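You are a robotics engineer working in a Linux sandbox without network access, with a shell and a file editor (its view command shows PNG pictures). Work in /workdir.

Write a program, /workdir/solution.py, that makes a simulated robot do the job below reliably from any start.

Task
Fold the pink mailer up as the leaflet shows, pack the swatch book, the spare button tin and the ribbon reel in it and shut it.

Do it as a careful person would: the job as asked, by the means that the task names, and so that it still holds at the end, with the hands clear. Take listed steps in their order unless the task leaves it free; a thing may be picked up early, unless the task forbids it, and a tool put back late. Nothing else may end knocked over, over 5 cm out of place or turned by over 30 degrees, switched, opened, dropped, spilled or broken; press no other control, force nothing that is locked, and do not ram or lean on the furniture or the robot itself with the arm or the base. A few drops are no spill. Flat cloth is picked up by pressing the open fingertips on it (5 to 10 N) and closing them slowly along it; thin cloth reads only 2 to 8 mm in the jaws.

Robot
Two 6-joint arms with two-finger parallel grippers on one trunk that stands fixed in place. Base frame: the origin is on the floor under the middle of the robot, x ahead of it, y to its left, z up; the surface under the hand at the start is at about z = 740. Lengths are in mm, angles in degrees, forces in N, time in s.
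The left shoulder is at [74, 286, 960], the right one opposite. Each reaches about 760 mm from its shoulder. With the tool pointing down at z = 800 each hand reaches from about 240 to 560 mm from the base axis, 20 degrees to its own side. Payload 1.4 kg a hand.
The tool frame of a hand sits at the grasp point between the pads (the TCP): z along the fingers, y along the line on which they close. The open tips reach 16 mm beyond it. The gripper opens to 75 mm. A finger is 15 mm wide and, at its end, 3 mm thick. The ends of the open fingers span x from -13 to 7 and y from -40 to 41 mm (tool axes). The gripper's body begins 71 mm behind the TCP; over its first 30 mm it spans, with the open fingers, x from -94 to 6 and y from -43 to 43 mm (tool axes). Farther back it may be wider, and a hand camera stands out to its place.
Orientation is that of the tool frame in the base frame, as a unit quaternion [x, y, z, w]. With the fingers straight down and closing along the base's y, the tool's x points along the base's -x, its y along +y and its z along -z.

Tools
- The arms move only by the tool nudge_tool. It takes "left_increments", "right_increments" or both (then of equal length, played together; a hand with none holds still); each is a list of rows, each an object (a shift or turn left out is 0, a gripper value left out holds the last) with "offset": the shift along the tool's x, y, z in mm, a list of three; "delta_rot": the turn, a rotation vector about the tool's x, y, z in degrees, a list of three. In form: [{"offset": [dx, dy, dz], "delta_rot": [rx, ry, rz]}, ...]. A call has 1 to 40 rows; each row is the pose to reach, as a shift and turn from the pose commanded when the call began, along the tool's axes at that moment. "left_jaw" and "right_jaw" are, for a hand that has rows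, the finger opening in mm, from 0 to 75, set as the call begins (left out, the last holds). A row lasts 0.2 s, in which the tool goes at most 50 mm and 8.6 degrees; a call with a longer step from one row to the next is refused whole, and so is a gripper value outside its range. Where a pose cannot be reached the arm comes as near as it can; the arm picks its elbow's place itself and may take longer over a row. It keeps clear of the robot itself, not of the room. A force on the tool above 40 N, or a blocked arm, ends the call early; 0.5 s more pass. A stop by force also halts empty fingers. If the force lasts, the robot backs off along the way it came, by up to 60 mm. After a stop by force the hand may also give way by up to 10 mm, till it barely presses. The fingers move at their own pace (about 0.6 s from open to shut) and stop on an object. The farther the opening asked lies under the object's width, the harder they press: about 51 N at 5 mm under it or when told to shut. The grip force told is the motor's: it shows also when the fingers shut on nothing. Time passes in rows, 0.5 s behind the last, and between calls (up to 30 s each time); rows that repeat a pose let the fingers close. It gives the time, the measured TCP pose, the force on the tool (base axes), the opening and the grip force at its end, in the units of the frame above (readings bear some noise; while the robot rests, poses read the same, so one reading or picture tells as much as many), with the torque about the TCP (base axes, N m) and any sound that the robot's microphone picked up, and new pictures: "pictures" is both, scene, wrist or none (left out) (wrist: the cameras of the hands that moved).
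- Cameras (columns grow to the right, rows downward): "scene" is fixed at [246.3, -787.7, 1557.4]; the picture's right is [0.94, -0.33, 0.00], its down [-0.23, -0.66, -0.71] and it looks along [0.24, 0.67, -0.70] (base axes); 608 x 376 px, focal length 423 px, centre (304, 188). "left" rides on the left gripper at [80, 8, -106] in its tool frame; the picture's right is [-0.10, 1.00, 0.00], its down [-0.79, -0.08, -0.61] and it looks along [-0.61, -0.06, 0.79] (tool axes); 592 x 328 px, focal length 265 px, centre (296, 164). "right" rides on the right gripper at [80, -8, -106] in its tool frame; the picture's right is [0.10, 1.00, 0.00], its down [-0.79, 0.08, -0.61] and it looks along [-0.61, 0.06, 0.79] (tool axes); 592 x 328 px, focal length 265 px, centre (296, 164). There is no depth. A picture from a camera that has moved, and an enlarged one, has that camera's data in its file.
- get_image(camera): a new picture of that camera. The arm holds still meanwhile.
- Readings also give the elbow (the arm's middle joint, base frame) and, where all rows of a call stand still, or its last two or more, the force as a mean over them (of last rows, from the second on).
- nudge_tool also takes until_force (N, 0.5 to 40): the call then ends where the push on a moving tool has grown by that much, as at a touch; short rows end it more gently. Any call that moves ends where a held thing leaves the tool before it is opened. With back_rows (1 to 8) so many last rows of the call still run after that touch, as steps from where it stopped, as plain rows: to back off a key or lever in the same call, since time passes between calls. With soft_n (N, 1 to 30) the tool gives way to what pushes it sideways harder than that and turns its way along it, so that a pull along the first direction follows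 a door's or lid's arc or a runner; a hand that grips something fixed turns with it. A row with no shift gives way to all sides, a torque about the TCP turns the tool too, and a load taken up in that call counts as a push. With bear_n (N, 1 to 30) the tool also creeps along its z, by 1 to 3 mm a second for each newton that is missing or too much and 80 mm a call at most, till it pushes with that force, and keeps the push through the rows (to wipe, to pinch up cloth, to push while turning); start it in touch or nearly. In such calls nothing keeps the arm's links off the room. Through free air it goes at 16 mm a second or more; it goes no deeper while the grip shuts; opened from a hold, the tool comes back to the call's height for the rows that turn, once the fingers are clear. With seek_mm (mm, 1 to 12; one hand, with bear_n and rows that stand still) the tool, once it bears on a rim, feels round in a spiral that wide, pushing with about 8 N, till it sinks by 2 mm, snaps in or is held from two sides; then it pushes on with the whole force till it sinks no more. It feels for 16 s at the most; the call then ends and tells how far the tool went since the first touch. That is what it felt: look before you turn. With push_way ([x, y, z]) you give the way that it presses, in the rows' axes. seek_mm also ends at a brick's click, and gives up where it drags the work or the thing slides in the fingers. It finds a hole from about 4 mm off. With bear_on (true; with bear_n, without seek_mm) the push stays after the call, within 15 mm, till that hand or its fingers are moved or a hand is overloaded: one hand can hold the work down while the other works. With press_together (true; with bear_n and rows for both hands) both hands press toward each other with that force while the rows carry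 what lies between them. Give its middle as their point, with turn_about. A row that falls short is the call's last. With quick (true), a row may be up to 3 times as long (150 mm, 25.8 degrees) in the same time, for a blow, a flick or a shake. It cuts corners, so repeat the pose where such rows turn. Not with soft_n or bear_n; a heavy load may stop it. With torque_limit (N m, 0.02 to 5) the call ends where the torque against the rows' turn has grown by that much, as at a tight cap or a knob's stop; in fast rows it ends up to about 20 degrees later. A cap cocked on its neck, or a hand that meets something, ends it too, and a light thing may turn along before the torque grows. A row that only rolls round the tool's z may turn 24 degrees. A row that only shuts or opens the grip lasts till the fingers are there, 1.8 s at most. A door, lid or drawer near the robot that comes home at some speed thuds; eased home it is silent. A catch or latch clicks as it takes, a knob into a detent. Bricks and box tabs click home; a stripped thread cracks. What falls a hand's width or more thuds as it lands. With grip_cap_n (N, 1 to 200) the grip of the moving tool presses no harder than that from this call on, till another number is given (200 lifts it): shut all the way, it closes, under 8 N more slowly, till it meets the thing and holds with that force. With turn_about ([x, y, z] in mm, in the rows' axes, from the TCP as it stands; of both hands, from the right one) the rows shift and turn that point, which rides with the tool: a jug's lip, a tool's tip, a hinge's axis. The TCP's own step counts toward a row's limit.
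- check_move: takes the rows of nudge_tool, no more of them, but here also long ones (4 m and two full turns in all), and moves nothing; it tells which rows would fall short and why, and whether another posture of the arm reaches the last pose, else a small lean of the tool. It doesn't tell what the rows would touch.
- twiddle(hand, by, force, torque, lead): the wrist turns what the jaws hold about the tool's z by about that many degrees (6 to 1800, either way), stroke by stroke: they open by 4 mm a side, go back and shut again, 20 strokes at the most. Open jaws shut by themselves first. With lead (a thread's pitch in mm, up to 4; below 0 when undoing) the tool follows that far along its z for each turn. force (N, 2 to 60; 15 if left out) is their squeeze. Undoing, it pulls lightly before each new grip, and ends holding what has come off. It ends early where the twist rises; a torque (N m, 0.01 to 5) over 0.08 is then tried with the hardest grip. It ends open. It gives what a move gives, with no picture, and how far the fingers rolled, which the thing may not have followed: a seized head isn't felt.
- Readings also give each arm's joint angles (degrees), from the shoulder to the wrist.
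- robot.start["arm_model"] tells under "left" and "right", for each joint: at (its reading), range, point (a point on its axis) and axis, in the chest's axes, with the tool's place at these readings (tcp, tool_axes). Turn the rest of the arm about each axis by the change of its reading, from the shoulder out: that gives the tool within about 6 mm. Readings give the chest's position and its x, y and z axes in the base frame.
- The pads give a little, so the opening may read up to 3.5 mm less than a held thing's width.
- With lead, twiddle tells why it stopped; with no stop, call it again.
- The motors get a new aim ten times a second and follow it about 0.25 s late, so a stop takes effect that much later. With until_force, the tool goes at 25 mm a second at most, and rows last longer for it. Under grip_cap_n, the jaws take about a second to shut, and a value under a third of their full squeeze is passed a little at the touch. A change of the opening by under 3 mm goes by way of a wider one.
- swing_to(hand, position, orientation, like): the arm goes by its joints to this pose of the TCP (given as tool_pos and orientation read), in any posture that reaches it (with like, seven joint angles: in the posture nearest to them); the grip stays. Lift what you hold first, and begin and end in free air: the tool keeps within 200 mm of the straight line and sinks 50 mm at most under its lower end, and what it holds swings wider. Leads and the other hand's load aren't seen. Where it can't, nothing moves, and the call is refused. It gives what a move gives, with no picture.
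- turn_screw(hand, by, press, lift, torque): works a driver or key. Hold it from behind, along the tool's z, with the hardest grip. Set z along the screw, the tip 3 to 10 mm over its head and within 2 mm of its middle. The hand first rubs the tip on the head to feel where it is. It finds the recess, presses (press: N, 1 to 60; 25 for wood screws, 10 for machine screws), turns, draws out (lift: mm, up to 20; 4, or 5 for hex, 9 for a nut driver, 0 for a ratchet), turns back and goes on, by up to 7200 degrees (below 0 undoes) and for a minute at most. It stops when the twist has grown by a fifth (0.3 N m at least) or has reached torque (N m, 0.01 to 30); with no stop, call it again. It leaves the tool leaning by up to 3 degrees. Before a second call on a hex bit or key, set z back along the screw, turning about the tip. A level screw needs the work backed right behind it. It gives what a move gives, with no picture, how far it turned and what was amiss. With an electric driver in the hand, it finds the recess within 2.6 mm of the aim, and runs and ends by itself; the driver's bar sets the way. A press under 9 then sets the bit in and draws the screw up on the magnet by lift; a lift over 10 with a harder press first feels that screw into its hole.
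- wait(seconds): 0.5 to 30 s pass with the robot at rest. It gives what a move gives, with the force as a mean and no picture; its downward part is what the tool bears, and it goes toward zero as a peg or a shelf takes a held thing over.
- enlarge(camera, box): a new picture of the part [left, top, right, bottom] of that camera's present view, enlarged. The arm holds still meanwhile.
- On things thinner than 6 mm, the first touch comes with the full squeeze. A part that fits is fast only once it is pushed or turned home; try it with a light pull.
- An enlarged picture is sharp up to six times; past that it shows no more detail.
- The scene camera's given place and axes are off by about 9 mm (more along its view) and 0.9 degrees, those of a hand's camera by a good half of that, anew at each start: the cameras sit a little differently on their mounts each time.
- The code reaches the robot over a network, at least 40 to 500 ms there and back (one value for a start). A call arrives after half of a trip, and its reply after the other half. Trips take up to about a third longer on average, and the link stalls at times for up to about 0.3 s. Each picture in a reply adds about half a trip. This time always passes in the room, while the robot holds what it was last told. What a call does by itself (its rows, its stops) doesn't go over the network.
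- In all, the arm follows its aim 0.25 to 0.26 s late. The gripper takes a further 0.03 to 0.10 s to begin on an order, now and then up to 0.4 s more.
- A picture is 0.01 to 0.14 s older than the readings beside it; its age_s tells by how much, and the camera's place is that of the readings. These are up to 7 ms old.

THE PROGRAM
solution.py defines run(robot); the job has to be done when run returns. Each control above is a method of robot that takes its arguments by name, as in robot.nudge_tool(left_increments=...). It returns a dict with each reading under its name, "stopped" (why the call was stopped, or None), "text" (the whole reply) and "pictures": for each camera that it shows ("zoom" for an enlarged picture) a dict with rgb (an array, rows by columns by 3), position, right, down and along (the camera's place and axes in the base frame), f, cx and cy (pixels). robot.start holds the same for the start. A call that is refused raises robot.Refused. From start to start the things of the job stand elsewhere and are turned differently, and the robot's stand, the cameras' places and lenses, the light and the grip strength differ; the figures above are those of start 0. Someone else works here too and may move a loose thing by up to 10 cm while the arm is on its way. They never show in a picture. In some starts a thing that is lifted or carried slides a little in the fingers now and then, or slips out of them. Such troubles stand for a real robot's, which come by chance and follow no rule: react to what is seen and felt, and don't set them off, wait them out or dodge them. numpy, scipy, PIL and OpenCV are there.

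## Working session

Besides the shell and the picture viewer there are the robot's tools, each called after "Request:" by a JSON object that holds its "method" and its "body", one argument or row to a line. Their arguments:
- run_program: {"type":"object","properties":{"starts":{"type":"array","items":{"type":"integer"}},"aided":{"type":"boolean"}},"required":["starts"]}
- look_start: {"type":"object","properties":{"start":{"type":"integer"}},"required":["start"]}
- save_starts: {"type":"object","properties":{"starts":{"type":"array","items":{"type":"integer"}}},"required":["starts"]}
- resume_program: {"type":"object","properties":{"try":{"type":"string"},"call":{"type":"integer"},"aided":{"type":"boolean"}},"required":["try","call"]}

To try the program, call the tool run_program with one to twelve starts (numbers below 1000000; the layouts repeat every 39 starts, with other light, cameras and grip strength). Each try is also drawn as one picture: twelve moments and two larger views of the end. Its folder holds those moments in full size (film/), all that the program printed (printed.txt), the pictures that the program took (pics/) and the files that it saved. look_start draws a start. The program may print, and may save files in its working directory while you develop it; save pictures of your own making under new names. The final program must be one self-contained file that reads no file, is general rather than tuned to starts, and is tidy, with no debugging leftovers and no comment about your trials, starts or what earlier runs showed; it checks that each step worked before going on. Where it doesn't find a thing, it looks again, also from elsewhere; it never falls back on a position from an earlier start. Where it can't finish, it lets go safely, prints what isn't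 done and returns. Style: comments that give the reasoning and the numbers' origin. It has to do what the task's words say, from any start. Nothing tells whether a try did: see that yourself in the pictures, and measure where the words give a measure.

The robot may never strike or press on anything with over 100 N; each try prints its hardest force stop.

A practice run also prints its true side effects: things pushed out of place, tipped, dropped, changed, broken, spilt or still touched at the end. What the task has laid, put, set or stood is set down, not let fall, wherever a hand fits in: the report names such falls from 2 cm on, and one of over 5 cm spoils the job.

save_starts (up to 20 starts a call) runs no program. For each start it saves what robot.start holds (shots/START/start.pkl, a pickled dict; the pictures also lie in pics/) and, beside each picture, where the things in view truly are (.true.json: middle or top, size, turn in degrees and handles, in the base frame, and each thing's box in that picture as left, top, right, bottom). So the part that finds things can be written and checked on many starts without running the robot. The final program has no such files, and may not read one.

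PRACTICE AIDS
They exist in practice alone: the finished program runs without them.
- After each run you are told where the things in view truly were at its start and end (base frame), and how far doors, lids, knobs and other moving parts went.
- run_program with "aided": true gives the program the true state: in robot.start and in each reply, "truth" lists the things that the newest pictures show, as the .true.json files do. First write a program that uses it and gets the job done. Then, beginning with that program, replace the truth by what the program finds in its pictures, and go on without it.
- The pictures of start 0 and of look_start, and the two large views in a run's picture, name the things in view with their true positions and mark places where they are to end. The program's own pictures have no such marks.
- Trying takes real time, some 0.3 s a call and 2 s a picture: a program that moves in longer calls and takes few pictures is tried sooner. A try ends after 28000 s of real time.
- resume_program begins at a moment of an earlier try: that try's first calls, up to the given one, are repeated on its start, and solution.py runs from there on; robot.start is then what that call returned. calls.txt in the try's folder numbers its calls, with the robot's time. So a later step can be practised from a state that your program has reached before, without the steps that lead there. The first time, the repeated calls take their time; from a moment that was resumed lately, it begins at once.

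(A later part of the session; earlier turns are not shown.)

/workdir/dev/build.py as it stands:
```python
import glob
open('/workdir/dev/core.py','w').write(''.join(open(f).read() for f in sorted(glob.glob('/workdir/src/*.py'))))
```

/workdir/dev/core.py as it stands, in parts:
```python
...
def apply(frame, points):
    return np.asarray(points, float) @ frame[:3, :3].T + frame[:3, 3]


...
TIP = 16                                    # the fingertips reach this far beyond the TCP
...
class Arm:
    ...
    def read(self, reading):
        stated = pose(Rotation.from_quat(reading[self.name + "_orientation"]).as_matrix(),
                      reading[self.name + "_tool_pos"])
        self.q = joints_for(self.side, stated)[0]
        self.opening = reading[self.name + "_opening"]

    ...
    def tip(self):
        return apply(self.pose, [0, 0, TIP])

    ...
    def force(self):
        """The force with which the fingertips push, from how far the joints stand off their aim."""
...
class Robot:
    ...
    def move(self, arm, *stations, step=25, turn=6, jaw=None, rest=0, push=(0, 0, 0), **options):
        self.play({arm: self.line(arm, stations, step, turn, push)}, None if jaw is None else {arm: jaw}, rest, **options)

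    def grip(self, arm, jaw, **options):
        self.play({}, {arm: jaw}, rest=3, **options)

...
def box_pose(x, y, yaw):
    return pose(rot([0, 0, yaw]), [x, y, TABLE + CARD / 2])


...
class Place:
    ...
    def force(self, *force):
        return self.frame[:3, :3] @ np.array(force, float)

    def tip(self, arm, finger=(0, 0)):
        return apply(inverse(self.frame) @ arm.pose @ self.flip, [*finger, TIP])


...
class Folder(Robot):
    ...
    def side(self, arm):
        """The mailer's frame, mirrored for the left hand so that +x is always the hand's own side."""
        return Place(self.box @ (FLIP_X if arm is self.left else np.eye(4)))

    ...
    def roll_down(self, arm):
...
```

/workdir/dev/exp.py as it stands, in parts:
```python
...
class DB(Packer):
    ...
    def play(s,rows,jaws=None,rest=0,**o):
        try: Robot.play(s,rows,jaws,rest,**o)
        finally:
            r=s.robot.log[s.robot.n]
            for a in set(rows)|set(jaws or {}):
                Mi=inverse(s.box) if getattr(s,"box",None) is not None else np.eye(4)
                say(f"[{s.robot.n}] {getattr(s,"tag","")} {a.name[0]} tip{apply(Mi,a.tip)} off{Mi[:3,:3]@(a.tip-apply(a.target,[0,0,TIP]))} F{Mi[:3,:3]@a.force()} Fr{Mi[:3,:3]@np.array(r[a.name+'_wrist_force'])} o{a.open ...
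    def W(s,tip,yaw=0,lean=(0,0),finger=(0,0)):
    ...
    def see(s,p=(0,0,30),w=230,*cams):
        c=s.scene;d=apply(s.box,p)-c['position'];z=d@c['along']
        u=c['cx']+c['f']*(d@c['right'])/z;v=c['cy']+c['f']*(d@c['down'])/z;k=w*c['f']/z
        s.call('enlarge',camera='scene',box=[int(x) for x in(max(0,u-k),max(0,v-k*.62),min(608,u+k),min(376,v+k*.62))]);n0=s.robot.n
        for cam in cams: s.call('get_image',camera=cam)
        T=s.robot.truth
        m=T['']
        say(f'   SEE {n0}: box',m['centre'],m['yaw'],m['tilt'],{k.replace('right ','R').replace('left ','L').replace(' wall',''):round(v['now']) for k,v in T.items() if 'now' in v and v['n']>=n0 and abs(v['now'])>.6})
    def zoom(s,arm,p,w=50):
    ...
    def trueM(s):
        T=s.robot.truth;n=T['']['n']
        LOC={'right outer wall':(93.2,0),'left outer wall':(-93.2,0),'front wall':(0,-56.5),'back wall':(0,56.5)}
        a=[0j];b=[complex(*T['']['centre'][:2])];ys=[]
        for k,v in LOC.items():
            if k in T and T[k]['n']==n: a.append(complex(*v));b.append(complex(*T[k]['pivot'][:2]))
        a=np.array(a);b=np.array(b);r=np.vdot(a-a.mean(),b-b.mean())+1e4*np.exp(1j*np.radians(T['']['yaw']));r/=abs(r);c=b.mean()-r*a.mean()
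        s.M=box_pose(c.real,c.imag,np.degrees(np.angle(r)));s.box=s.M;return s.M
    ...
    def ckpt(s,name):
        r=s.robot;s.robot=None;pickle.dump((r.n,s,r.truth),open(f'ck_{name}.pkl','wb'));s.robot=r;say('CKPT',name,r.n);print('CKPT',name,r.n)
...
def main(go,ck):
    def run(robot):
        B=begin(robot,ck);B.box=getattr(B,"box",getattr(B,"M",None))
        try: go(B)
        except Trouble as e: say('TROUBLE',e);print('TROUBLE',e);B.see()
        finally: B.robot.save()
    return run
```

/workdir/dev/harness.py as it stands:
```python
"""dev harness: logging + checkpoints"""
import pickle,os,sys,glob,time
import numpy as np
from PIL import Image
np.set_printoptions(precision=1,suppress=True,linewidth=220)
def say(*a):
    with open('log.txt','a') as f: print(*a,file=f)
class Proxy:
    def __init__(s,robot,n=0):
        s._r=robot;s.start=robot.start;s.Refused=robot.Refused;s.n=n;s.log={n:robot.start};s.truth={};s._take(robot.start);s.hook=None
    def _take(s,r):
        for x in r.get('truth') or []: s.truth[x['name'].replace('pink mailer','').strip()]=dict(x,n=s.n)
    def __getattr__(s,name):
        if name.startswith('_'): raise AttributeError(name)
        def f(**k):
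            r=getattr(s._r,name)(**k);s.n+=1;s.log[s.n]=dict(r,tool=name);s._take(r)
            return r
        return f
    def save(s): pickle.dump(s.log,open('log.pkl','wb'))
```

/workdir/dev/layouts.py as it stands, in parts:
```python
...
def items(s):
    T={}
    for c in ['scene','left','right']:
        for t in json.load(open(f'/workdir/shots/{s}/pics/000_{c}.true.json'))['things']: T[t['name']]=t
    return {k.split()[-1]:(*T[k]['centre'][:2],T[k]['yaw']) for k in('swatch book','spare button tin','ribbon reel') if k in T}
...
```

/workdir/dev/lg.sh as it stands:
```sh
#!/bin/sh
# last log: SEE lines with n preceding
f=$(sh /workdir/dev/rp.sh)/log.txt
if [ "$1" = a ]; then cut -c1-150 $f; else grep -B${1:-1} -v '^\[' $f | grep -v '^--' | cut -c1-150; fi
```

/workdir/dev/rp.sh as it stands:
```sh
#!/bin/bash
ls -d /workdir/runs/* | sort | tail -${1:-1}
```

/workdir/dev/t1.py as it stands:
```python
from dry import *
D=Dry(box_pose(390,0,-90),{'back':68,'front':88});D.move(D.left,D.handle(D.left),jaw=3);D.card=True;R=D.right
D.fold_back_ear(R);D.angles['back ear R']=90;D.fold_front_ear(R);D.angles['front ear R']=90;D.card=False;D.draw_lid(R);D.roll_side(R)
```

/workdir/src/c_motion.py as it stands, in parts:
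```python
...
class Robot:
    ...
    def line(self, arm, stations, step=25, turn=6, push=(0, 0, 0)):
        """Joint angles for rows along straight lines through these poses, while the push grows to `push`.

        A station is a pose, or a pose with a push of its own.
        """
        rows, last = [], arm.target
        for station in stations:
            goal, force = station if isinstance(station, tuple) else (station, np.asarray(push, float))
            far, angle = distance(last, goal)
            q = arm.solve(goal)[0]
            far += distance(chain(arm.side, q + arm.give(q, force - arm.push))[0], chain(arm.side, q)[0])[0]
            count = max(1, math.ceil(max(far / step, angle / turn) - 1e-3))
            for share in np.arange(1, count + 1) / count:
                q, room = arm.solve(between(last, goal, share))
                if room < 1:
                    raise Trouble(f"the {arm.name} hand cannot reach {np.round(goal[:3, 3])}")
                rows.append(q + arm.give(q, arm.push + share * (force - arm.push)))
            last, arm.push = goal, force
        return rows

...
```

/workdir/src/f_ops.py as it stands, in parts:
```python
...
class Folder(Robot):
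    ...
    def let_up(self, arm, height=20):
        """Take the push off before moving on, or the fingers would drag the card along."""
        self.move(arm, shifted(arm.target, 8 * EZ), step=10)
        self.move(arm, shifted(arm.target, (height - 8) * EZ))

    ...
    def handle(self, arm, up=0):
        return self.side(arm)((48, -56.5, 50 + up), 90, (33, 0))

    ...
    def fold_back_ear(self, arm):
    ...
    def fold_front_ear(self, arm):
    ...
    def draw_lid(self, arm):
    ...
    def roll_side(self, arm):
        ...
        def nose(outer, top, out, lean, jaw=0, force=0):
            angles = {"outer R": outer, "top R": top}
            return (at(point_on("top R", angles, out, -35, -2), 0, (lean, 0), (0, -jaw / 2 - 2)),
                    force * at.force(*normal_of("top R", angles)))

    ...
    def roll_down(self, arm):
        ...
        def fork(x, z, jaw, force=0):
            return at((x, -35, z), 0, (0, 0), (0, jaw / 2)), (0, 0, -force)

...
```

```bash
cd /workdir; python3 - <<'E'
p='src/f_ops.py';s=open(p).read()
s=s.replace("(lean, 0), (0, -jaw / 2 - 2)),","(lean, 0), (0, jaw / 2 + 2)),")
s=s.replace("0, (0, 0), (0, jaw / 2)), (0, 0, -force)","0, (0, 0), (0, -jaw / 2)), (0, 0, -force)")
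open(p,'w').write(s)
E
python3 dev/build.py; cd dev; python3 t1.py; cat > ../solution.py <<'E'
import sys
sys.path.insert(0,'/workdir/dev')
from exp import *
def go(B):
    R=B.right;L=B.left;B.trueM();B.let_up(L,10);B.grip(L,45);B.move(L,B.handle(L),step=10);B.grip(L,0);B.box=box_pose(378,0,-90);B.move(L,B.handle(L,1),step=10);B.move(L,B.handle(L),push=(0,0,-12),step=7);B.see();B.trueM()
    B.fold_back_ear(R);B.fold_front_ear(R);B.ckpt('earsR');B.draw_lid(R);B.ckpt('drawn');B.roll_side(R);B.ckpt('R')
run=main(go,(45,'C'))
E
```

```text
fold_back_ear:615 r leaflet 6@[170.  90.  22.]
fold_back_ear:616 r leaflet -4@[125. 100.  18.]
fold_back_ear:618 r fin+1/back ear R -1@[123.  81.  18.] fin-1/back ear R 0@[123.  81.  18.] leaflet 12@[123.  81.  18.]
fold_back_ear:622 r rail/wing R 7@[58. 59. 19.] rail/lid 11@[58. 59. 19.] cam/front 11@[58. 59. 19.]
draw_lid:647 r leaflet -6@[170. 133. 111.]
```

Request:
{"method": "resume_program", "body": {
  "try": "045_start16",
  "call": 173,
  "aided": true
}}

```text
start 16: the program crashed; ended at 454 s after 45 calls; force stops 0; side effects: mailer front is still touched; mailer right inner is still touched; picture: runs/046_start16/film.png
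truly, at the start (base frame, mm): pink mailer middle [399.0, 109.0, 741.0], turned -14.0 degrees; swatch book middle [300.0, 452.0, 748.0], turned 52.0 degrees; pink mailer inside top [400.0, 113.0, 743.0], turned -14.0 degrees; spare button tin middle [408.0, -145.0, 748.0], turned -2.0 degrees; ribbon reel middle [335.0, -71.0, 748.0], turned -163.0 degrees; pink mailer left front ear middle [264.0, 49.0, 741.0], turned to -0.0 degrees (shut 90.0, open 0.0); pink mailer front wall middle [376.0, 19.0, 741.0], turned to 0.0 degrees (shut 90.0, open 0.0); pink mailer left back ear middle [309.0, 226.0, 741.0], turned to 0.0 degrees (shut 90.0, open 0.0); pink mailer left lid wing middle [338.0, 314.0, 741.0], turned to 0.0 degrees (shut 90.0, open 0.0); pink mailer left outer wall middle [273.0, 141.0, 741.0], turned to -0.0 degrees (shut 90.0, open 0.0); pink mailer left wall top middle [234.0, 151.0, 741.0], turned to 0.0 degrees (shut 90.0, open 0.0); pink mailer back wall middle [421.0, 200.0, 741.0], turned to -0.0 degrees (shut 90.0, open 0.0); pink mailer left inner wall middle [196.0, 161.0, 741.0], turned to 0.0 degrees (shut 90.0, open 0.0); pink mailer lid middle [444.0, 288.0, 741.0], turned to -0.0 degrees (shut 90.0, open 0.0); pink mailer right front ear middle [488.0, -8.0, 741.0], turned to -0.0 degrees (shut 90.0, open 0.0); pink mailer tuck flap middle [465.0, 373.0, 741.0], turned to -0.0 degrees (shut 90.0, open 0.0)
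truly, at the end (base frame, mm): pink mailer middle [377.0, 8.0, 742.0], turned -88.0 degrees; swatch book middle [261.0, 500.0, 748.0], turned 60.0 degrees; spare button tin middle [287.0, -399.0, 748.0], turned 44.0 degrees; ribbon reel middle [359.0, -421.0, 748.0], turned -163.0 degrees; pink mailer right wall top middle [379.0, -89.0, 816.0], turned to 72.1 degrees (shut 90.0, open 0.0); pink mailer right inner wall middle [378.0, -50.0, 814.0], turned to 28.5 degrees (shut 90.0, open 0.0); pink mailer right front ear middle [348.0, -82.0, 776.0], turned to 91.3 degrees (shut 90.0, open 0.0); pink mailer front wall middle [321.0, 6.0, 778.0], turned to 90.5 degrees (shut 90.0, open 0.0); pink mailer left front ear middle [313.0, 121.0, 777.0], turned to -10.5 degrees (shut 90.0, open 0.0); pink mailer right outer wall middle [379.0, -89.0, 778.0], turned to 84.6 degrees (shut 90.0, open 0.0); pink mailer right back ear middle [430.0, -82.0, 784.0], turned to 86.7 degrees (shut 90.0, open 0.0); pink mailer left outer wall middle [373.0, 138.0, 742.0], turned to 0.5 degrees (shut 90.0, open 0.0); pink mailer left wall top middle [372.0, 178.0, 742.0], turned to -0.0 degrees (shut 90.0, open 0.0); pink mailer back wall middle [450.0, 10.0, 774.0], turned to 62.5 degrees (shut 90.0, open 0.0); pink mailer left back ear middle [449.0, 125.0, 771.0], turned to -8.1 degrees (shut 90.0, open 0.0); pink mailer right lid wing middle [494.0, -98.0, 855.0], turned to 1.4 degrees (shut 90.0, open 0.0)
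truly, parts that move: pink mailer left front ear turns from 90 (shut) to 0 (open) degrees: -0 at the start, -27.9 to -0 on the way, -10.5 at the end; pink mailer front wall turns from 90 (shut) to 0 (open) degrees: 0 at the start, 0 to 147 on the way, 90.5 at the end; pink mailer left back ear turns from 90 (shut) to 0 (open) degrees: 0 at the start, -8.1 to 0 on the way, -8.1 at the end; pink mailer left lid wing turns from 90 (shut) to 0 (open) degrees: 0 at the start, 0 to 0 on the way, -0 at the end; pink mailer left outer wall turns from 90 (shut) to 0 (open) degrees: -0 at the start, -0 to 0.6 on the way, 0.5 at the end; pink mailer left wall top turns from 90 (shut) to 0 (open) degrees: 0 at the start, 0 to 0 on the way, -0 at the end; pink mailer back wall turns from 90 (shut) to 0 (open) degrees: -0 at the start, -0 to 92.8 on the way, 62.5 at the end; pink mailer left inner wall turns from 90 (shut) to 0 (open) degrees: 0 at the start, 0 to 0 on the way, -0 at the end
CKPT earsR 197
CKPT drawn 202
CKPT flat 218
Traceback (most recent call last):
  File "/workdir/dev/exp.py", line 56, in run
    try: go(B)
         ~~^^^
  File "solution.py", line 6, in go
    B.fold_back_ear(R);B.fold_front_ear(R);B.ckpt('earsR');B.draw_lid(R);B.ckpt('drawn');B.roll_side(R);B.ckpt('R')
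                                                                                         ~~~~~~~~~~~^^^
  File "/workdir/dev/core.py", line 678, in roll_side
    self.roll_down(arm)
    ~~~~~~~~~~~~~~^^^^^
  File "/workdir/dev/core.py", line 686, in roll_down
    self.move(arm, fork(99, 62, 52, 2), fork(94, 52, 52, 2), fork(94, 35, 52, 2), step=6)
    ~~~~~~~~~^^^^^^^^^^^^^^^^^^^^^^^^^^^^^^^^^^^^^^^^^^^^^^^^^^^^^^^^^^^^^^^^^^^^^^^^^^^^
  File "/workdir/dev/core.py", line 313, in move
    self.play({arm: self.line(arm, stations, step, turn, push)}, None if jaw is None else {arm: jaw}, rest, **options)
                    ~~~~~~~~~^^^^^^^^^^^^^^^^^^^^^^^^^^^^^^^^^
  File "/workdir/dev/core.py", line 278, in line
    far += distance(chain(arm.side, q + arm.give(q, force - arm.push))[0], chain(arm.side, q)[0])[0]
                                                    ~~~~~~^~~~~~~~~~
TypeError: unsupported operand type(s) for -: 'tuple' and 'tuple'
```

```bash
cd /workdir; sed -i 's/goal, force = station if isinstance(station, tuple) else (station, np.asarray(push, float))/goal, force = station if isinstance(station, tuple) else (station, push)\n            force = np.asarray(force, float)/' src/c_motion.py; python3 dev/build.py; sh dev/lg.sh 1 | sed "s/'Lfront ear': -[0-9]*, //;s/'Lback ear': -[0-9]*, //" ; python3 dev/show.py -s 0.6 -c 4 l 183-218:zoom
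```

```text
[180]  l tip[-52.5 -57.   47.2] off[-1.   4.1 -0.3] F[ -0.   -0.3 -10.7] Fr[-0.2  0.3 13.1] o2.5 
   SEE 181: box [378.0, 4.0, 742.0] -89.0 0 {'front': 90, 'back': 70, 'lid': -1, 'Rfront ear': -11}
[184]  r tip[126.  101.5  22.3] off[1.  1.5 4.3] F[-0.5  0.3 -0.7] Fr[ 0.2 -1.5  0.8] o0.0 
   SEE 185: box [378.0, 4.0, 742.0] -89.0 0 {'front': 90, 'back': 70, 'Rback ear': -8}
[186]  r tip[117.   34.2  16.6] off[-0.1 -5.4 -1.5] F[-0.8 -1.2  0.3] Fr[ 2.1  2.4 -1.5] o0.0 
   SEE 187: box [378.0, 4.0, 742.0] -89.0 0 {'front': 90, 'back': 87, 'Rfront ear': -11, 'Rback ear': 50}
[188]  r tip[82.5 33.  20.7] off[ 5.   2.  -2.5] F[-3.   1.2 -1.8] Fr[ 2.2 -0.9 -1.1] o0.0 
   SEE 189: box [378.0, 4.0, 742.0] -89.0 0 {'front': 90, 'back': 78, 'Rfront ear': -11, 'Rback ear': 110}
[190]  r tip[81.5 60.   8.3] off[ 23.1   1.2 -10.3] F[-4.9  2.8 -2.8] Fr[ 3.9 -3.6  0.2] o0.0 
   SEE 191: box [384.0, 8.0, 742.0] -85.0 0 {'front': 90, 'back': 71, 'Rfront ear': -11, 'Rlid wing': 1, 'Rback ear': 94}
[192]  r tip[158.5  20.4  59.4] off[-1.5  0.4 -0.6] F[ 0.8 -0.3  1.2] Fr[-0.6 -0.2 -1.5] o0.0 
   SEE 193: box [382.0, 7.0, 742.0] -87.0 0 {'front': 90, 'back': 68, 'Rfront ear': -11, 'Rlid wing': 1, 'Rback ear': 57}
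[195]  r tip[ 58.  -43.3  39.5] off[ 2.3 -3.5 -2.5] F[-0.6 -1.5 -0. ] Fr[ 0.6  2.9 -0.9] o0.0 
   SEE 196: box [381.0, 7.0, 742.0] -87.0 0 {'front': 90, 'back': 68, 'Rfront ear': 172, 'Rback ear': 57}
[197]  r tip[160.1 -31.2  90.6] off[ 0.1 -1.2  0.6] F[-0.4  0.1 -0. ] Fr[ 0.7  1.  -0.3] o0.0 
CKPT earsR 197
[199]  r tip[125.7  49.2 132.3] off[ 0.7  0.5 -2.6] F[ 0.6 -0.8  0.5] Fr[ 0.5  1.4 -0.8] o0.0 
   SEE 200: box [381.0, 6.0, 744.0] -88.0 2 {'front': 92, 'back': 93, 'lid': 1, 'Rfront ear': 91, 'Rlid wing': 10,
[201]  r tip[175.2  93.3 129.9] off[ 0.2  0.3 -0.1] F[-0.7  1.4  0.2] Fr[-0.7 -0.5  0.7] o0.0 
   SEE 202: box [381.0, 6.0, 742.0] -88.0 0 {'front': 90, 'back': 84, 'lid': 1, 'Rfront ear': 91, 'Rlid wing': 2, 
CKPT drawn 202
[205]  r tip[229.  -38.4   5.7] off[ 3.  -3.4 -2.3] F[-1.5  0.2 -0.8] Fr[ 1.7  0.5 -1.7] o0.0 
   SEE 206: box [376.0, 7.0, 758.0] -88.0 16 {'front': 74, 'back': 76, 'Rfront ear': 91, 'Rback ear': 57}
[208]  l tip[-51.5 -59.3  47. ] off[-0.   1.9 -0.5] F[  0.3  -0.1 -11. ] Fr[-0.9 -0.1 16.2] o2.5 
   SEE 209: box [377.0, 8.0, 742.0] -88.0 0 {'front': 90, 'back': 76, 'Rfront ear': 91, 'Router': 5, 'Rwall top': 
[210]  r tip[161.5 -37.5 110.1] off[-0.3 -2.5 -1. ] F[-0.   0.2  1.4] Fr[ 1.4  1.1 -0.5] o0.0 
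   SEE 211: box [377.0, 8.0, 742.0] -88.0 0 {'front': 90, 'back': 65, 'Rfront ear': 91, 'Rback ear': 67, 'Router':
[213]  r tip[111.4 -36.  111.2] off[-2.  -1.   0.1] F[-0.4  0.   0. ] Fr[ 0.7  0.9 -1.1] o52.2 
   SEE 214: box [377.0, 8.0, 742.0] -88.0 0 {'front': 90, 'back': 62, 'Rfront ear': 91, 'Rback ear': 88, 'Router':
[215]  r tip[ 77.  -35.4 101.1] off[-5.8 -0.4  2.9] F[-0.8  0.4 -3.1] Fr[ 1.3 -1.3  2.6] o52.2 
   SEE 216: box [377.0, 8.0, 742.0] -88.0 0 {'front': 90, 'back': 62, 'Rfront ear': 91, 'Rback ear': 91, 'Router':
[217]  r tip[ 73.3 -35.   73.2] off[-2.9  0.   1.9] F[ 0.7  0.3 -3.9] Fr[ 0.2 -1.5  2.2] o52.4 
   SEE 218: box [377.0, 8.0, 742.0] -88.0 0 {'front': 90, 'back': 62, 'Rfront ear': 91, 'Rback ear': 87, 'Router':
CKPT flat 218
['185 zoom', '187 zoom', '189 zoom', '191 zoom', '193 zoom', '196 zoom', '200 zoom', '202 zoom', '206 zoom', '209 zoom', '211 zoom', '214 zoom', '216 zoom', '218 zoom']
```

View /workdir/dev/a.png

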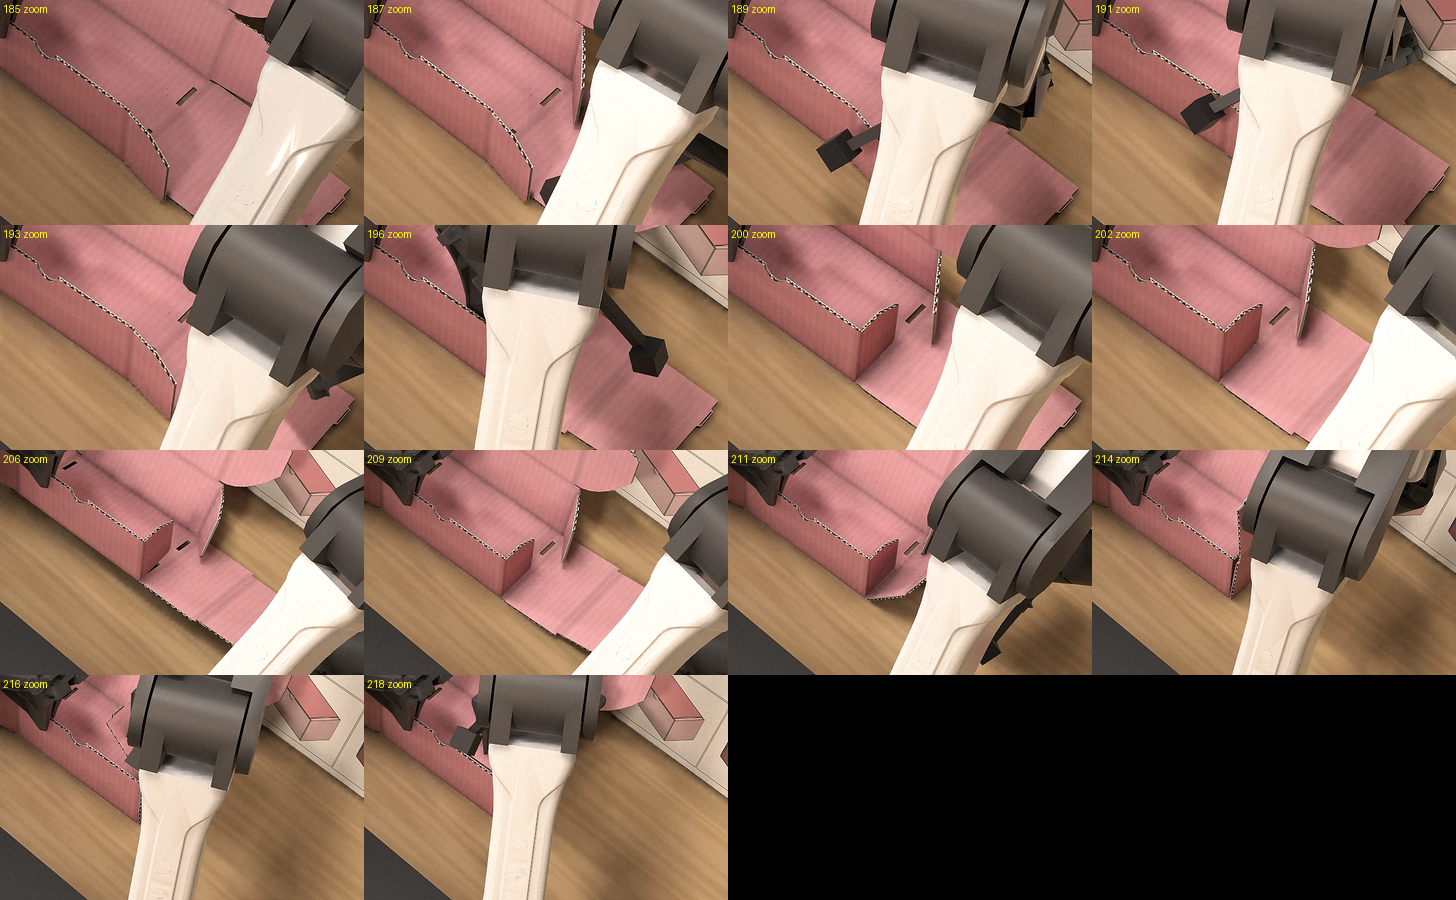

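```bash
cd /workdir; python3 - <<'E'
p='dev/exp.py';s=open(p).read()
s=s.replace("""say(f'   SEE {n0}: box',m['centre'],m['yaw'],m['tilt'],{k.replace('right ','R').replace('left ','L').replace(' wall',''):round(v['now']) for k,v in T.items() if 'now' in v and v['n']>=n0 and abs(v['now'])>.6})""",
"""A={k.replace('right ','R').replace('left ','L').replace(' wall','').replace('wall ','').replace(' ear','E').replace('lid ','').replace(' flap',''):round(v['now']) for k,v in T.items() if 'now' in v and v['n']>=n0};old=getattr(s,'oldA',{});s.oldA={**old,**A}
        say(f'   SEE {n0}: box',*[int(x) for x in m['centre']],m['yaw'],m['tilt'],*[f'{k}={v}' for k,v in A.items() if abs(v-old.get(k,0))>0])""")
s=s.replace("""say(f"[{s.robot.n}] {getattr(s,"tag","")} {a.name[0]} tip{apply(Mi,a.tip)} off{Mi[:3,:3]@(a.tip-apply(a.target,[0,0,TIP]))} F{Mi[:3,:3]@a.force()} Fr{Mi[:3,:3]@np.array(r[a.name+'_wrist_force'])} o{a.opening}",""",
"""f=lambda v,n=0:','.join(f'{x:.{n}f}' for x in v)
                say(f"[{s.robot.n}] {a.name[0]} {f(apply(Mi,a.tip))} off {f(Mi[:3,:3]@(a.tip-apply(a.target,[0,0,TIP])))} F {f(Mi[:3,:3]@a.force(),1)} o{a.opening:.0f}",""")
open(p,'w').write(s)
E
cat > solution.py <<'E'
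import sys
sys.path.insert(0,'/workdir/dev')
from exp import *
def go(B):
    R=B.right;L=B.left;B.see();B.trueM();B.roll_down(R);B.move(R,B.side(R)((180,-60,150),0,(20,0)));B.see((60,0,30),150,'left','right')
run=main(go,(46,'flat'))
E
```

```text
(no output)
```

Request:
{"method": "resume_program", "body": {
  "try": "046_start16",
  "call": 218,
  "aided": true
}}

```text
start 16: the program ran to its end; ended at 467 s after 12 calls; force stops 0; side effects: mailer front is still touched; mailer right side is still touched; mailer right roll is still touched; picture: runs/047_start16/film.png
truly, at the start (base frame, mm): pink mailer middle [399.0, 109.0, 741.0], turned -14.0 degrees; swatch book middle [300.0, 452.0, 748.0], turned 52.0 degrees; pink mailer inside top [400.0, 113.0, 743.0], turned -14.0 degrees; spare button tin middle [408.0, -145.0, 748.0], turned -2.0 degrees; ribbon reel middle [335.0, -71.0, 748.0], turned -163.0 degrees; pink mailer left front ear middle [264.0, 49.0, 741.0], turned to -0.0 degrees (shut 90.0, open 0.0); pink mailer front wall middle [376.0, 19.0, 741.0], turned to 0.0 degrees (shut 90.0, open 0.0); pink mailer left back ear middle [309.0, 226.0, 741.0], turned to 0.0 degrees (shut 90.0, open 0.0); pink mailer left lid wing middle [338.0, 314.0, 741.0], turned to 0.0 degrees (shut 90.0, open 0.0); pink mailer left outer wall middle [273.0, 141.0, 741.0], turned to -0.0 degrees (shut 90.0, open 0.0); pink mailer left wall top middle [234.0, 151.0, 741.0], turned to 0.0 degrees (shut 90.0, open 0.0); pink mailer back wall middle [421.0, 200.0, 741.0], turned to -0.0 degrees (shut 90.0, open 0.0); pink mailer left inner wall middle [196.0, 161.0, 741.0], turned to 0.0 degrees (shut 90.0, open 0.0); pink mailer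 lid middle [444.0, 288.0, 741.0], turned to -0.0 degrees (shut 90.0, open 0.0); pink mailer right front ear middle [488.0, -8.0, 741.0], turned to -0.0 degrees (shut 90.0, open 0.0); pink mailer tuck flap middle [465.0, 373.0, 741.0], turned to -0.0 degrees (shut 90.0, open 0.0)
truly, at the end (base frame, mm): pink mailer middle [381.0, -8.0, 753.0], turned -89.0 degrees; swatch book middle [261.0, 500.0, 748.0], turned 60.0 degrees; pink mailer inside top [385.0, -7.0, 755.0], turned -89.0 degrees; spare button tin middle [287.0, -399.0, 748.0], turned 44.0 degrees; ribbon reel middle [359.0, -421.0, 748.0], turned -163.0 degrees; pink mailer right wall top middle [380.0, -97.0, 839.0], turned to 37.8 degrees (shut 90.0, open 0.0); pink mailer right inner wall middle [380.0, -61.0, 831.0], turned to 68.8 degrees (shut 90.0, open 0.0); pink mailer right front ear middle [351.0, -94.0, 797.0], turned to 89.8 degrees (shut 90.0, open 0.0); pink mailer front wall middle [324.0, -5.0, 788.0], turned to 91.1 degrees (shut 90.0, open 0.0); pink mailer left front ear middle [318.0, 109.0, 774.0], turned to -10.9 degrees (shut 90.0, open 0.0); pink mailer right outer wall middle [382.0, -100.0, 800.0], turned to 84.6 degrees (shut 90.0, open 0.0); pink mailer right back ear middle [431.0, -93.0, 807.0], turned to 86.8 degrees (shut 90.0, open 0.0); pink mailer left outer wall middle [379.0, 122.0, 743.0], turned to 6.2 degrees (shut 90.0, open 0.0); pink mailer left wall top middle [378.0, 162.0, 743.0], turned to 0.9 degrees (shut 90.0, open 0.0); pink mailer back wall middle [453.0, -3.0, 788.0], turned to 63.9 degrees (shut 90.0, open 0.0); pink mailer left back ear middle [453.0, 111.0, 773.0], turned to -6.8 degrees (shut 90.0, open 0.0)
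truly, parts that move: pink mailer left front ear turns from 90 (shut) to 0 (open) degrees: -0 at the start, -10.9 to -0 on the way, -10.9 at the end; pink mailer front wall turns from 90 (shut) to 0 (open) degrees: 0 at the start, 0 to 92.1 on the way, 91.1 at the end; pink mailer left back ear turns from 90 (shut) to 0 (open) degrees: 0 at the start, -8.1 to 0 on the way, -6.8 at the end; pink mailer left lid wing turns from 90 (shut) to 0 (open) degrees: 0 at the start, 0 to 0 on the way, -0 at the end; pink mailer left outer wall turns from 90 (shut) to 0 (open) degrees: -0 at the start, -0 to 6.2 on the way, 6.2 at the end; pink mailer left wall top turns from 90 (shut) to 0 (open) degrees: 0 at the start, 0 to 0.9 on the way, 0.9 at the end; pink mailer back wall turns from 90 (shut) to 0 (open) degrees: -0 at the start, -0 to 92.8 on the way, 63.9 at the end; pink mailer left inner wall turns from 90 (shut) to 0 (open) degrees: 0 at the start, 0 to 0 on the way, -0 at the end
TROUBLE a move ended early: stopped in row 4 (right hand): the held thing left the tool; the commanded pose is now the measured one
```

```bash
cd /workdir; sh dev/lg.sh a; python3 dev/show.py -s 0.7 -c 3 l
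```

```text
   SEE 219: box 377 8 742 -88.0 0 LfrontE=-10 front=90 LbackE=-8 back=62 RfrontE=91 RbackE=87 Router=85 Rtop=72 Rinner=28
[220] r 68,-36,38 off 0,-1,3 F 0.1,0.1,-3.0 o52 
   SEE 221: box 377 8 742 -88.0 0 back=63 RbackE=90 Router=89 Rtop=61 Rinner=72
[222] r 68,-36,19 off 0,-1,5 F -0.3,0.4,-3.5 o52 
   SEE 223: box 377 8 742 -88.0 0 RbackE=88 Router=88 Rtop=56 Rinner=86
[224] r 78,-36,15 off -1,-1,1 F -0.2,0.2,-1.2 o30 
   SEE 225: box 377 8 742 -88.0 0 RbackE=90 Router=90 Rtop=50 Rinner=115
[226] r 89,-36,16 off -0,-1,2 F -0.2,-0.1,-1.1 o8 
   SEE 227: box 377 8 742 -88.0 0 front=91 back=64 RfrontE=90 Rtop=55 Rinner=124
[228] r 78,-35,20 off -11,-0,6 F 1.6,0.2,-3.4 o32 
[229] r 91,-33,95 off 0,0,0 F 0.0,0.0,0.0 o29 stopped in row 4 (right hand): the held thing left the tool; the commanded pose is now the measured one
TROUBLE a move ended early: stopped in row 4 (right hand): the held thing left the tool; the commanded pose is now the measured one
   SEE 230: box 381 -8 753 -89.0 6 LfrontE=-11 LbackE=-7 Louter=6 Ltop=1 RbackE=87 Router=85 Rtop=38 Rinner=69
['219 zoom', '221 zoom', '223 zoom', '225 zoom', '227 zoom', '230 zoom']
```

View /workdir/dev/a.png

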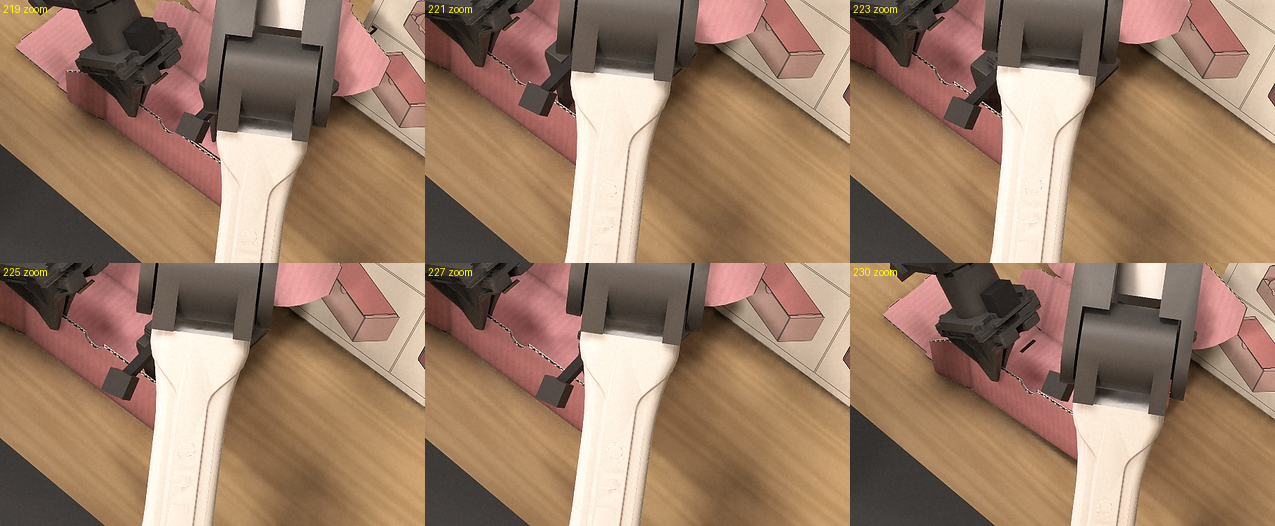

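```bash
cd /workdir; cat > solution.py <<'E'
import sys
sys.path.insert(0,'/workdir/dev')
from exp import *
def go(B):
    R=B.right;L=B.left;B.see();B.trueM();at=B.side(R)
    def inner(x,z,f=0,jaw=52): return at((x,-35,z),0,(0,0),(0,jaw/2+1)),(0,0,-f)
    S=lambda:B.see((90,0,30),200)
    B.move(R,inner(55,80),inner(80,82),step=8);S()
    for f in (6,12,20):
        B.move(R,inner(80,75,f),step=5);S()
    B.move(R,inner(80,82),inner(50,82),inner(48,72,2),step=6);S()
    def fork(x,z,jaw,force=0): return at((x,-35,z),0,(0,0),(0,-jaw/2)),(0,0,-force)
    B.move(R,fork(99,62,52,2),fork(94,52,52,2),fork(94,35,52,2),step=6);S()
    B.move(R,fork(94,20,52,1),step=6);S()
    B.move(R,fork(94,20,30),jaw=30,step=6);S()
    B.move(R,fork(94,20,10),jaw=0,step=6,rest=3,grip_cap_n=12);S()
    B.ckpt('pinch')
    for f in (10,20,28):
        B.move(R,fork(94,16,10,f),step=4);S()
    B.move(R,fork(94,16,10),step=4);S()
    B.move(R,fork(94,16,60),jaw=60,step=6,rest=3);S()
run=main(go,(46,'flat'))
E
```

```text
(no output)
```

Request:
{"method": "resume_program", "body": {
  "try": "046_start16",
  "call": 218,
  "aided": true
}}

```text
start 16: the program ran to its end; ended at 480 s after 23 calls; force stops 1, the hardest at 41 N; side effects: mailer front is still touched; mailer right inner is still touched; picture: runs/048_start16/film.png
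truly, at the start (base frame, mm): pink mailer middle [399.0, 109.0, 741.0], turned -14.0 degrees; swatch book middle [300.0, 452.0, 748.0], turned 52.0 degrees; pink mailer inside top [400.0, 113.0, 743.0], turned -14.0 degrees; spare button tin middle [408.0, -145.0, 748.0], turned -2.0 degrees; ribbon reel middle [335.0, -71.0, 748.0], turned -163.0 degrees; pink mailer left front ear middle [264.0, 49.0, 741.0], turned to -0.0 degrees (shut 90.0, open 0.0); pink mailer front wall middle [376.0, 19.0, 741.0], turned to 0.0 degrees (shut 90.0, open 0.0); pink mailer left back ear middle [309.0, 226.0, 741.0], turned to 0.0 degrees (shut 90.0, open 0.0); pink mailer left lid wing middle [338.0, 314.0, 741.0], turned to 0.0 degrees (shut 90.0, open 0.0); pink mailer left outer wall middle [273.0, 141.0, 741.0], turned to -0.0 degrees (shut 90.0, open 0.0); pink mailer left wall top middle [234.0, 151.0, 741.0], turned to 0.0 degrees (shut 90.0, open 0.0); pink mailer back wall middle [421.0, 200.0, 741.0], turned to -0.0 degrees (shut 90.0, open 0.0); pink mailer left inner wall middle [196.0, 161.0, 741.0], turned to 0.0 degrees (shut 90.0, open 0.0); pink mailer lid middle [444.0, 288.0, 741.0], turned to -0.0 degrees (shut 90.0, open 0.0); pink mailer right front ear middle [488.0, -8.0, 741.0], turned to -0.0 degrees (shut 90.0, open 0.0); pink mailer tuck flap middle [465.0, 373.0, 741.0], turned to -0.0 degrees (shut 90.0, open 0.0)
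truly, at the end (base frame, mm): pink mailer middle [376.0, 8.0, 742.0], turned -89.0 degrees; swatch book middle [261.0, 500.0, 748.0], turned 60.0 degrees; pink mailer inside top [380.0, 8.0, 743.0], turned -89.0 degrees; spare button tin middle [287.0, -399.0, 748.0], turned 44.0 degrees; ribbon reel middle [359.0, -421.0, 748.0], turned -163.0 degrees; pink mailer right wall top middle [379.0, -86.0, 815.0], turned to 75.5 degrees (shut 90.0, open 0.0); pink mailer right inner wall middle [378.0, -47.0, 816.0], turned to 17.6 degrees (shut 90.0, open 0.0); pink mailer right front ear middle [348.0, -82.0, 776.0], turned to 91.4 degrees (shut 90.0, open 0.0); pink mailer front wall middle [320.0, 6.0, 778.0], turned to 90.6 degrees (shut 90.0, open 0.0); pink mailer left front ear middle [313.0, 121.0, 777.0], turned to -10.4 degrees (shut 90.0, open 0.0); pink mailer right outer wall middle [379.0, -88.0, 778.0], turned to 87.0 degrees (shut 90.0, open 0.0); pink mailer right back ear middle [427.0, -76.0, 784.0], turned to 101.8 degrees (shut 90.0, open 0.0); pink mailer left outer wall middle [373.0, 138.0, 742.0], turned to 0.4 degrees (shut 90.0, open 0.0); pink mailer left wall top middle [372.0, 177.0, 742.0], turned to -0.0 degrees (shut 90.0, open 0.0); pink mailer back wall middle [448.0, 9.0, 775.0], turned to 65.7 degrees (shut 90.0, open 0.0); pink mailer left back ear middle [448.0, 124.0, 772.0], turned to -8.1 degrees (shut 90.0, open 0.0)
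truly, parts that move: pink mailer left front ear turns from 90 (shut) to 0 (open) degrees: -0 at the start, -10.5 to -0 on the way, -10.4 at the end; pink mailer front wall turns from 90 (shut) to 0 (open) degrees: 0 at the start, 0 to 90.6 on the way, 90.6 at the end; pink mailer left back ear turns from 90 (shut) to 0 (open) degrees: 0 at the start, -8.1 to 0 on the way, -8.1 at the end; pink mailer left lid wing turns from 90 (shut) to 0 (open) degrees: 0 at the start, 0 to 0 on the way, 0 at the end; pink mailer left outer wall turns from 90 (shut) to 0 (open) degrees: -0 at the start, -0 to 0.5 on the way, 0.4 at the end; pink mailer left wall top turns from 90 (shut) to 0 (open) degrees: 0 at the start, 0 to 0 on the way, -0 at the end; pink mailer back wall turns from 90 (shut) to 0 (open) degrees: -0 at the start, -0 to 65.8 on the way, 65.7 at the end; pink mailer left inner wall turns from 90 (shut) to 0 (open) degrees: 0 at the start, 0 to 0 on the way, 0 at the end
CKPT pinch 237
TROUBLE a move ended early: stopped in row 5 (right hand): the force on the tool passed its limit at 41 N (the readings are from after the stop); the commanded pose is now the measured one
```

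```bash
cd /workdir; sh dev/lg.sh a
```

```text
   SEE 219: box 377 8 742 -88.0 0 LfrontE=-10 front=90 LbackE=-8 back=62 RfrontE=91 RbackE=87 Router=85 Rtop=72 Rinner=28
[220] r 102,-35,83 off -5,0,1 F 0.7,0.1,-1.1 o52 
   SEE 221: box 377 8 742 -88.0 0 back=63 RbackE=76 Router=65 Rtop=79 Rinner=22
[222] r 102,-35,80 off -6,-0,5 F 0.3,0.2,-8.3 o52 
   SEE 223: box 377 8 741 -88.0 0 Rtop=73 Rinner=32
[224] r 102,-35,77 off -7,2,2 F 0.6,0.1,-12.8 o52 
   SEE 225: box 377 8 741 -88.0 0 RbackE=77 Router=66 Rtop=62 Rinner=45
[226] r 99,-35,73 off -15,9,-1 F 1.3,0.1,-18.9 o52 
   SEE 227: box 377 8 741 -88.0 0 back=62 RbackE=82 Router=71 Rtop=46 Rinner=64
[228] r 76,-36,77 off 1,-1,5 F -0.4,0.2,-4.1 o52 
   SEE 229: box 377 8 742 -88.0 0 Router=72 Rtop=57 Rinner=51
[230] r 74,-36,74 off 6,-1,39 F -4.7,1.0,-21.1 o52 
   SEE 231: box 377 8 741 -88.0 0 RbackE=83 Router=73 Rtop=58 Rinner=49
[232] r 74,-36,72 off 6,-1,52 F -6.1,1.4,-26.4 o52 
   SEE 233: box 377 8 741 -88.0 0 back=63
[234] r 77,-36,73 off -2,-1,53 F -5.8,1.9,-26.2 o31 
   SEE 235: box 377 8 741 -88.0 0 RbackE=93 Router=78 Rtop=71 Rinner=31
[236] r 80,-37,73 off -9,-2,53 F -4.9,2.1,-26.8 o0 
   SEE 237: box 377 8 741 -88.0 0 back=66 RfrontE=92 RbackE=120 Router=90 Rtop=77 Rinner=19
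CKPT pinch 237
[238] r 79,-40,65 off -11,-3,50 F -4.7,2.1,-34.8 o0 
   SEE 239: box 377 8 741 -88.0 0 RfrontE=95 RbackE=121 Rtop=84 Rinner=9
[240] r 78,-39,77 off 0,0,0 F 0.0,0.0,0.0 o0 stopped in row 5 (right hand): the force on the tool passed its limit at 41 N (the readings are from afte
TROUBLE a move ended early: stopped in row 5 (right hand): the force on the tool passed its limit at 41 N (the readings are from after the stop); the 
   SEE 241: box 376 8 742 -89.0 0 front=91 RfrontE=92 RbackE=102 Router=87 Rtop=76 Rinner=17
```

```bash
cd /workdir; cat > solution.py <<'E'
import sys
sys.path.insert(0,'/workdir/dev')
from exp import *
def go(B):
    R=B.right;L=B.left;B.see();B.trueM();at=B.side(R)
    S=lambda:B.see((90,0,30),200)
    def fork(x,z,jaw,force=0): return at((x,-35,z),0,(0,0),(0,-jaw/2)),(0,0,-force)
    B.move(R,fork(99,62,52,2),fork(94,52,52,2),fork(94,35,52,2),step=6);S()
    B.move(R,fork(94,32,30,1),jaw=30,step=6);S()
    B.move(R,fork(94,32,10),jaw=0,step=6,rest=5,grip_cap_n=10);S()
    B.ckpt('pinch')
    for f in (6,12,18,24):
        B.move(R,fork(94,28,10,f),step=4);S()
        if R.tip[2]<755:break
    B.move(R,fork(94,R.tip[2]-741,10),step=4);S()
    B.move(R,fork(94,R.tip[2]-741,50),jaw=50,step=6,rest=3);S()
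run=main(go,(46,'flat'))
E
```

```text
(no output)
```

Request:
{"method": "resume_program", "body": {
  "try": "046_start16",
  "call": 218,
  "aided": true
}}

```text
start 16: the program ran to its end; ended at 477 s after 19 calls; force stops 0; side effects: mailer front is still touched; mailer right side is still touched; mailer right inner is still touched; picture: runs/049_start16/film.png
truly, at the start (base frame, mm): pink mailer middle [399.0, 109.0, 741.0], turned -14.0 degrees; swatch book middle [300.0, 452.0, 748.0], turned 52.0 degrees; pink mailer inside top [400.0, 113.0, 743.0], turned -14.0 degrees; spare button tin middle [408.0, -145.0, 748.0], turned -2.0 degrees; ribbon reel middle [335.0, -71.0, 748.0], turned -163.0 degrees; pink mailer left front ear middle [264.0, 49.0, 741.0], turned to -0.0 degrees (shut 90.0, open 0.0); pink mailer front wall middle [376.0, 19.0, 741.0], turned to 0.0 degrees (shut 90.0, open 0.0); pink mailer left back ear middle [309.0, 226.0, 741.0], turned to 0.0 degrees (shut 90.0, open 0.0); pink mailer left lid wing middle [338.0, 314.0, 741.0], turned to 0.0 degrees (shut 90.0, open 0.0); pink mailer left outer wall middle [273.0, 141.0, 741.0], turned to -0.0 degrees (shut 90.0, open 0.0); pink mailer left wall top middle [234.0, 151.0, 741.0], turned to 0.0 degrees (shut 90.0, open 0.0); pink mailer back wall middle [421.0, 200.0, 741.0], turned to -0.0 degrees (shut 90.0, open 0.0); pink mailer left inner wall middle [196.0, 161.0, 741.0], turned to 0.0 degrees (shut 90.0, open 0.0); pink mailer lid middle [444.0, 288.0, 741.0], turned to -0.0 degrees (shut 90.0, open 0.0); pink mailer right front ear middle [488.0, -8.0, 741.0], turned to -0.0 degrees (shut 90.0, open 0.0); pink mailer tuck flap middle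 [465.0, 373.0, 741.0], turned to -0.0 degrees (shut 90.0, open 0.0)
truly, at the end (base frame, mm): pink mailer middle [377.0, 8.0, 742.0], turned -88.0 degrees; swatch book middle [261.0, 500.0, 748.0], turned 60.0 degrees; pink mailer inside top [381.0, 8.0, 743.0], turned -88.0 degrees; spare button tin middle [287.0, -399.0, 748.0], turned 44.0 degrees; ribbon reel middle [359.0, -421.0, 748.0], turned -163.0 degrees; pink mailer right front ear middle [349.0, -83.0, 776.0], turned to 91.3 degrees (shut 90.0, open 0.0); pink mailer right inner wall middle [379.0, -59.0, 793.0], turned to 91.4 degrees (shut 90.0, open 0.0); pink mailer right outer wall middle [380.0, -87.0, 778.0], turned to 88.0 degrees (shut 90.0, open 0.0); pink mailer right wall top middle [379.0, -86.0, 817.0], turned to 48.4 degrees (shut 90.0, open 0.0); pink mailer front wall middle [321.0, 6.0, 778.0], turned to 90.5 degrees (shut 90.0, open 0.0); pink mailer left front ear middle [313.0, 121.0, 777.0], turned to -10.4 degrees (shut 90.0, open 0.0); pink mailer right back ear middle [429.0, -82.0, 784.0], turned to 88.5 degrees (shut 90.0, open 0.0); pink mailer left outer wall middle [373.0, 138.0, 742.0], turned to 0.5 degrees (shut 90.0, open 0.0); pink mailer back wall middle [450.0, 10.0, 775.0], turned to 63.9 degrees (shut 90.0, open 0.0); pink mailer left wall top middle [372.0, 177.0, 742.0], turned to -0.0 degrees (shut 90.0, open 0.0); pink mailer left back ear middle [449.0, 125.0, 772.0], turned to -8.1 degrees (shut 90.0, open 0.0)
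truly, parts that move: pink mailer left front ear turns from 90 (shut) to 0 (open) degrees: -0 at the start, -10.5 to -0 on the way, -10.4 at the end; pink mailer front wall turns from 90 (shut) to 0 (open) degrees: 0 at the start, 0 to 90.5 on the way, 90.5 at the end; pink mailer left back ear turns from 90 (shut) to 0 (open) degrees: 0 at the start, -8.1 to 0 on the way, -8.1 at the end; pink mailer left lid wing turns from 90 (shut) to 0 (open) degrees: 0 at the start, 0 to 0 on the way, 0 at the end; pink mailer left outer wall turns from 90 (shut) to 0 (open) degrees: -0 at the start, -0 to 0.5 on the way, 0.5 at the end; pink mailer left wall top turns from 90 (shut) to 0 (open) degrees: 0 at the start, 0 to 0 on the way, -0 at the end; pink mailer back wall turns from 90 (shut) to 0 (open) degrees: -0 at the start, -0 to 63.9 on the way, 63.9 at the end; pink mailer left inner wall turns from 90 (shut) to 0 (open) degrees: 0 at the start, 0 to 0 on the way, 0 at the end
CKPT pinch 225
```

```bash
cd /workdir; sh dev/lg.sh a
```

```text
   SEE 219: box 377 8 742 -88.0 0 LfrontE=-10 front=90 LbackE=-8 back=62 RfrontE=91 RbackE=87 Router=85 Rtop=72 Rinner=28
[220] r 68,-36,38 off 0,-1,3 F 0.1,0.1,-3.0 o52 
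   SEE 221: box 377 8 742 -88.0 0 back=63 RbackE=90 Router=89 Rtop=61 Rinner=72
[222] r 79,-36,37 off 0,-1,5 F -0.7,0.2,-3.4 o30 
   SEE 223: box 377 8 742 -88.0 0 RbackE=89 Rtop=52 Rinner=101
[224] r 81,-36,36 off -8,-1,4 F 0.6,0.6,-1.7 o27 
   SEE 225: box 377 8 742 -88.0 0 Rtop=48 Rinner=107
CKPT pinch 225
[226] r 82,-36,34 off -8,-1,6 F 0.3,0.7,-9.0 o26 
   SEE 227: box 377 8 741 -88.0 0 Rinner=109
[228] r 82,-36,32 off -9,1,4 F 0.5,0.5,-13.8 o26 
   SEE 229: box 377 8 741 -88.0 0
[230] r 82,-37,29 off -13,5,2 F 0.9,0.3,-17.9 o27 
   SEE 231: box 377 8 741 -88.0 0 back=64 Rinner=110
[232] r 82,-38,25 off -21,12,-1 F 1.2,0.3,-21.8 o27 
   SEE 233: box 377 8 741 -88.0 0 Rinner=111
[234] r 81,-36,30 off -8,-1,4 F 0.9,0.4,-2.5 o27 
   SEE 235: box 377 8 742 -88.0 0 Rtop=47
[236] r 70,-34,31 off 1,1,1 F 0.1,-0.0,-1.0 o50 
   SEE 237: box 377 8 742 -88.0 0 RbackE=88 Router=88 Rtop=48 Rinner=91
```

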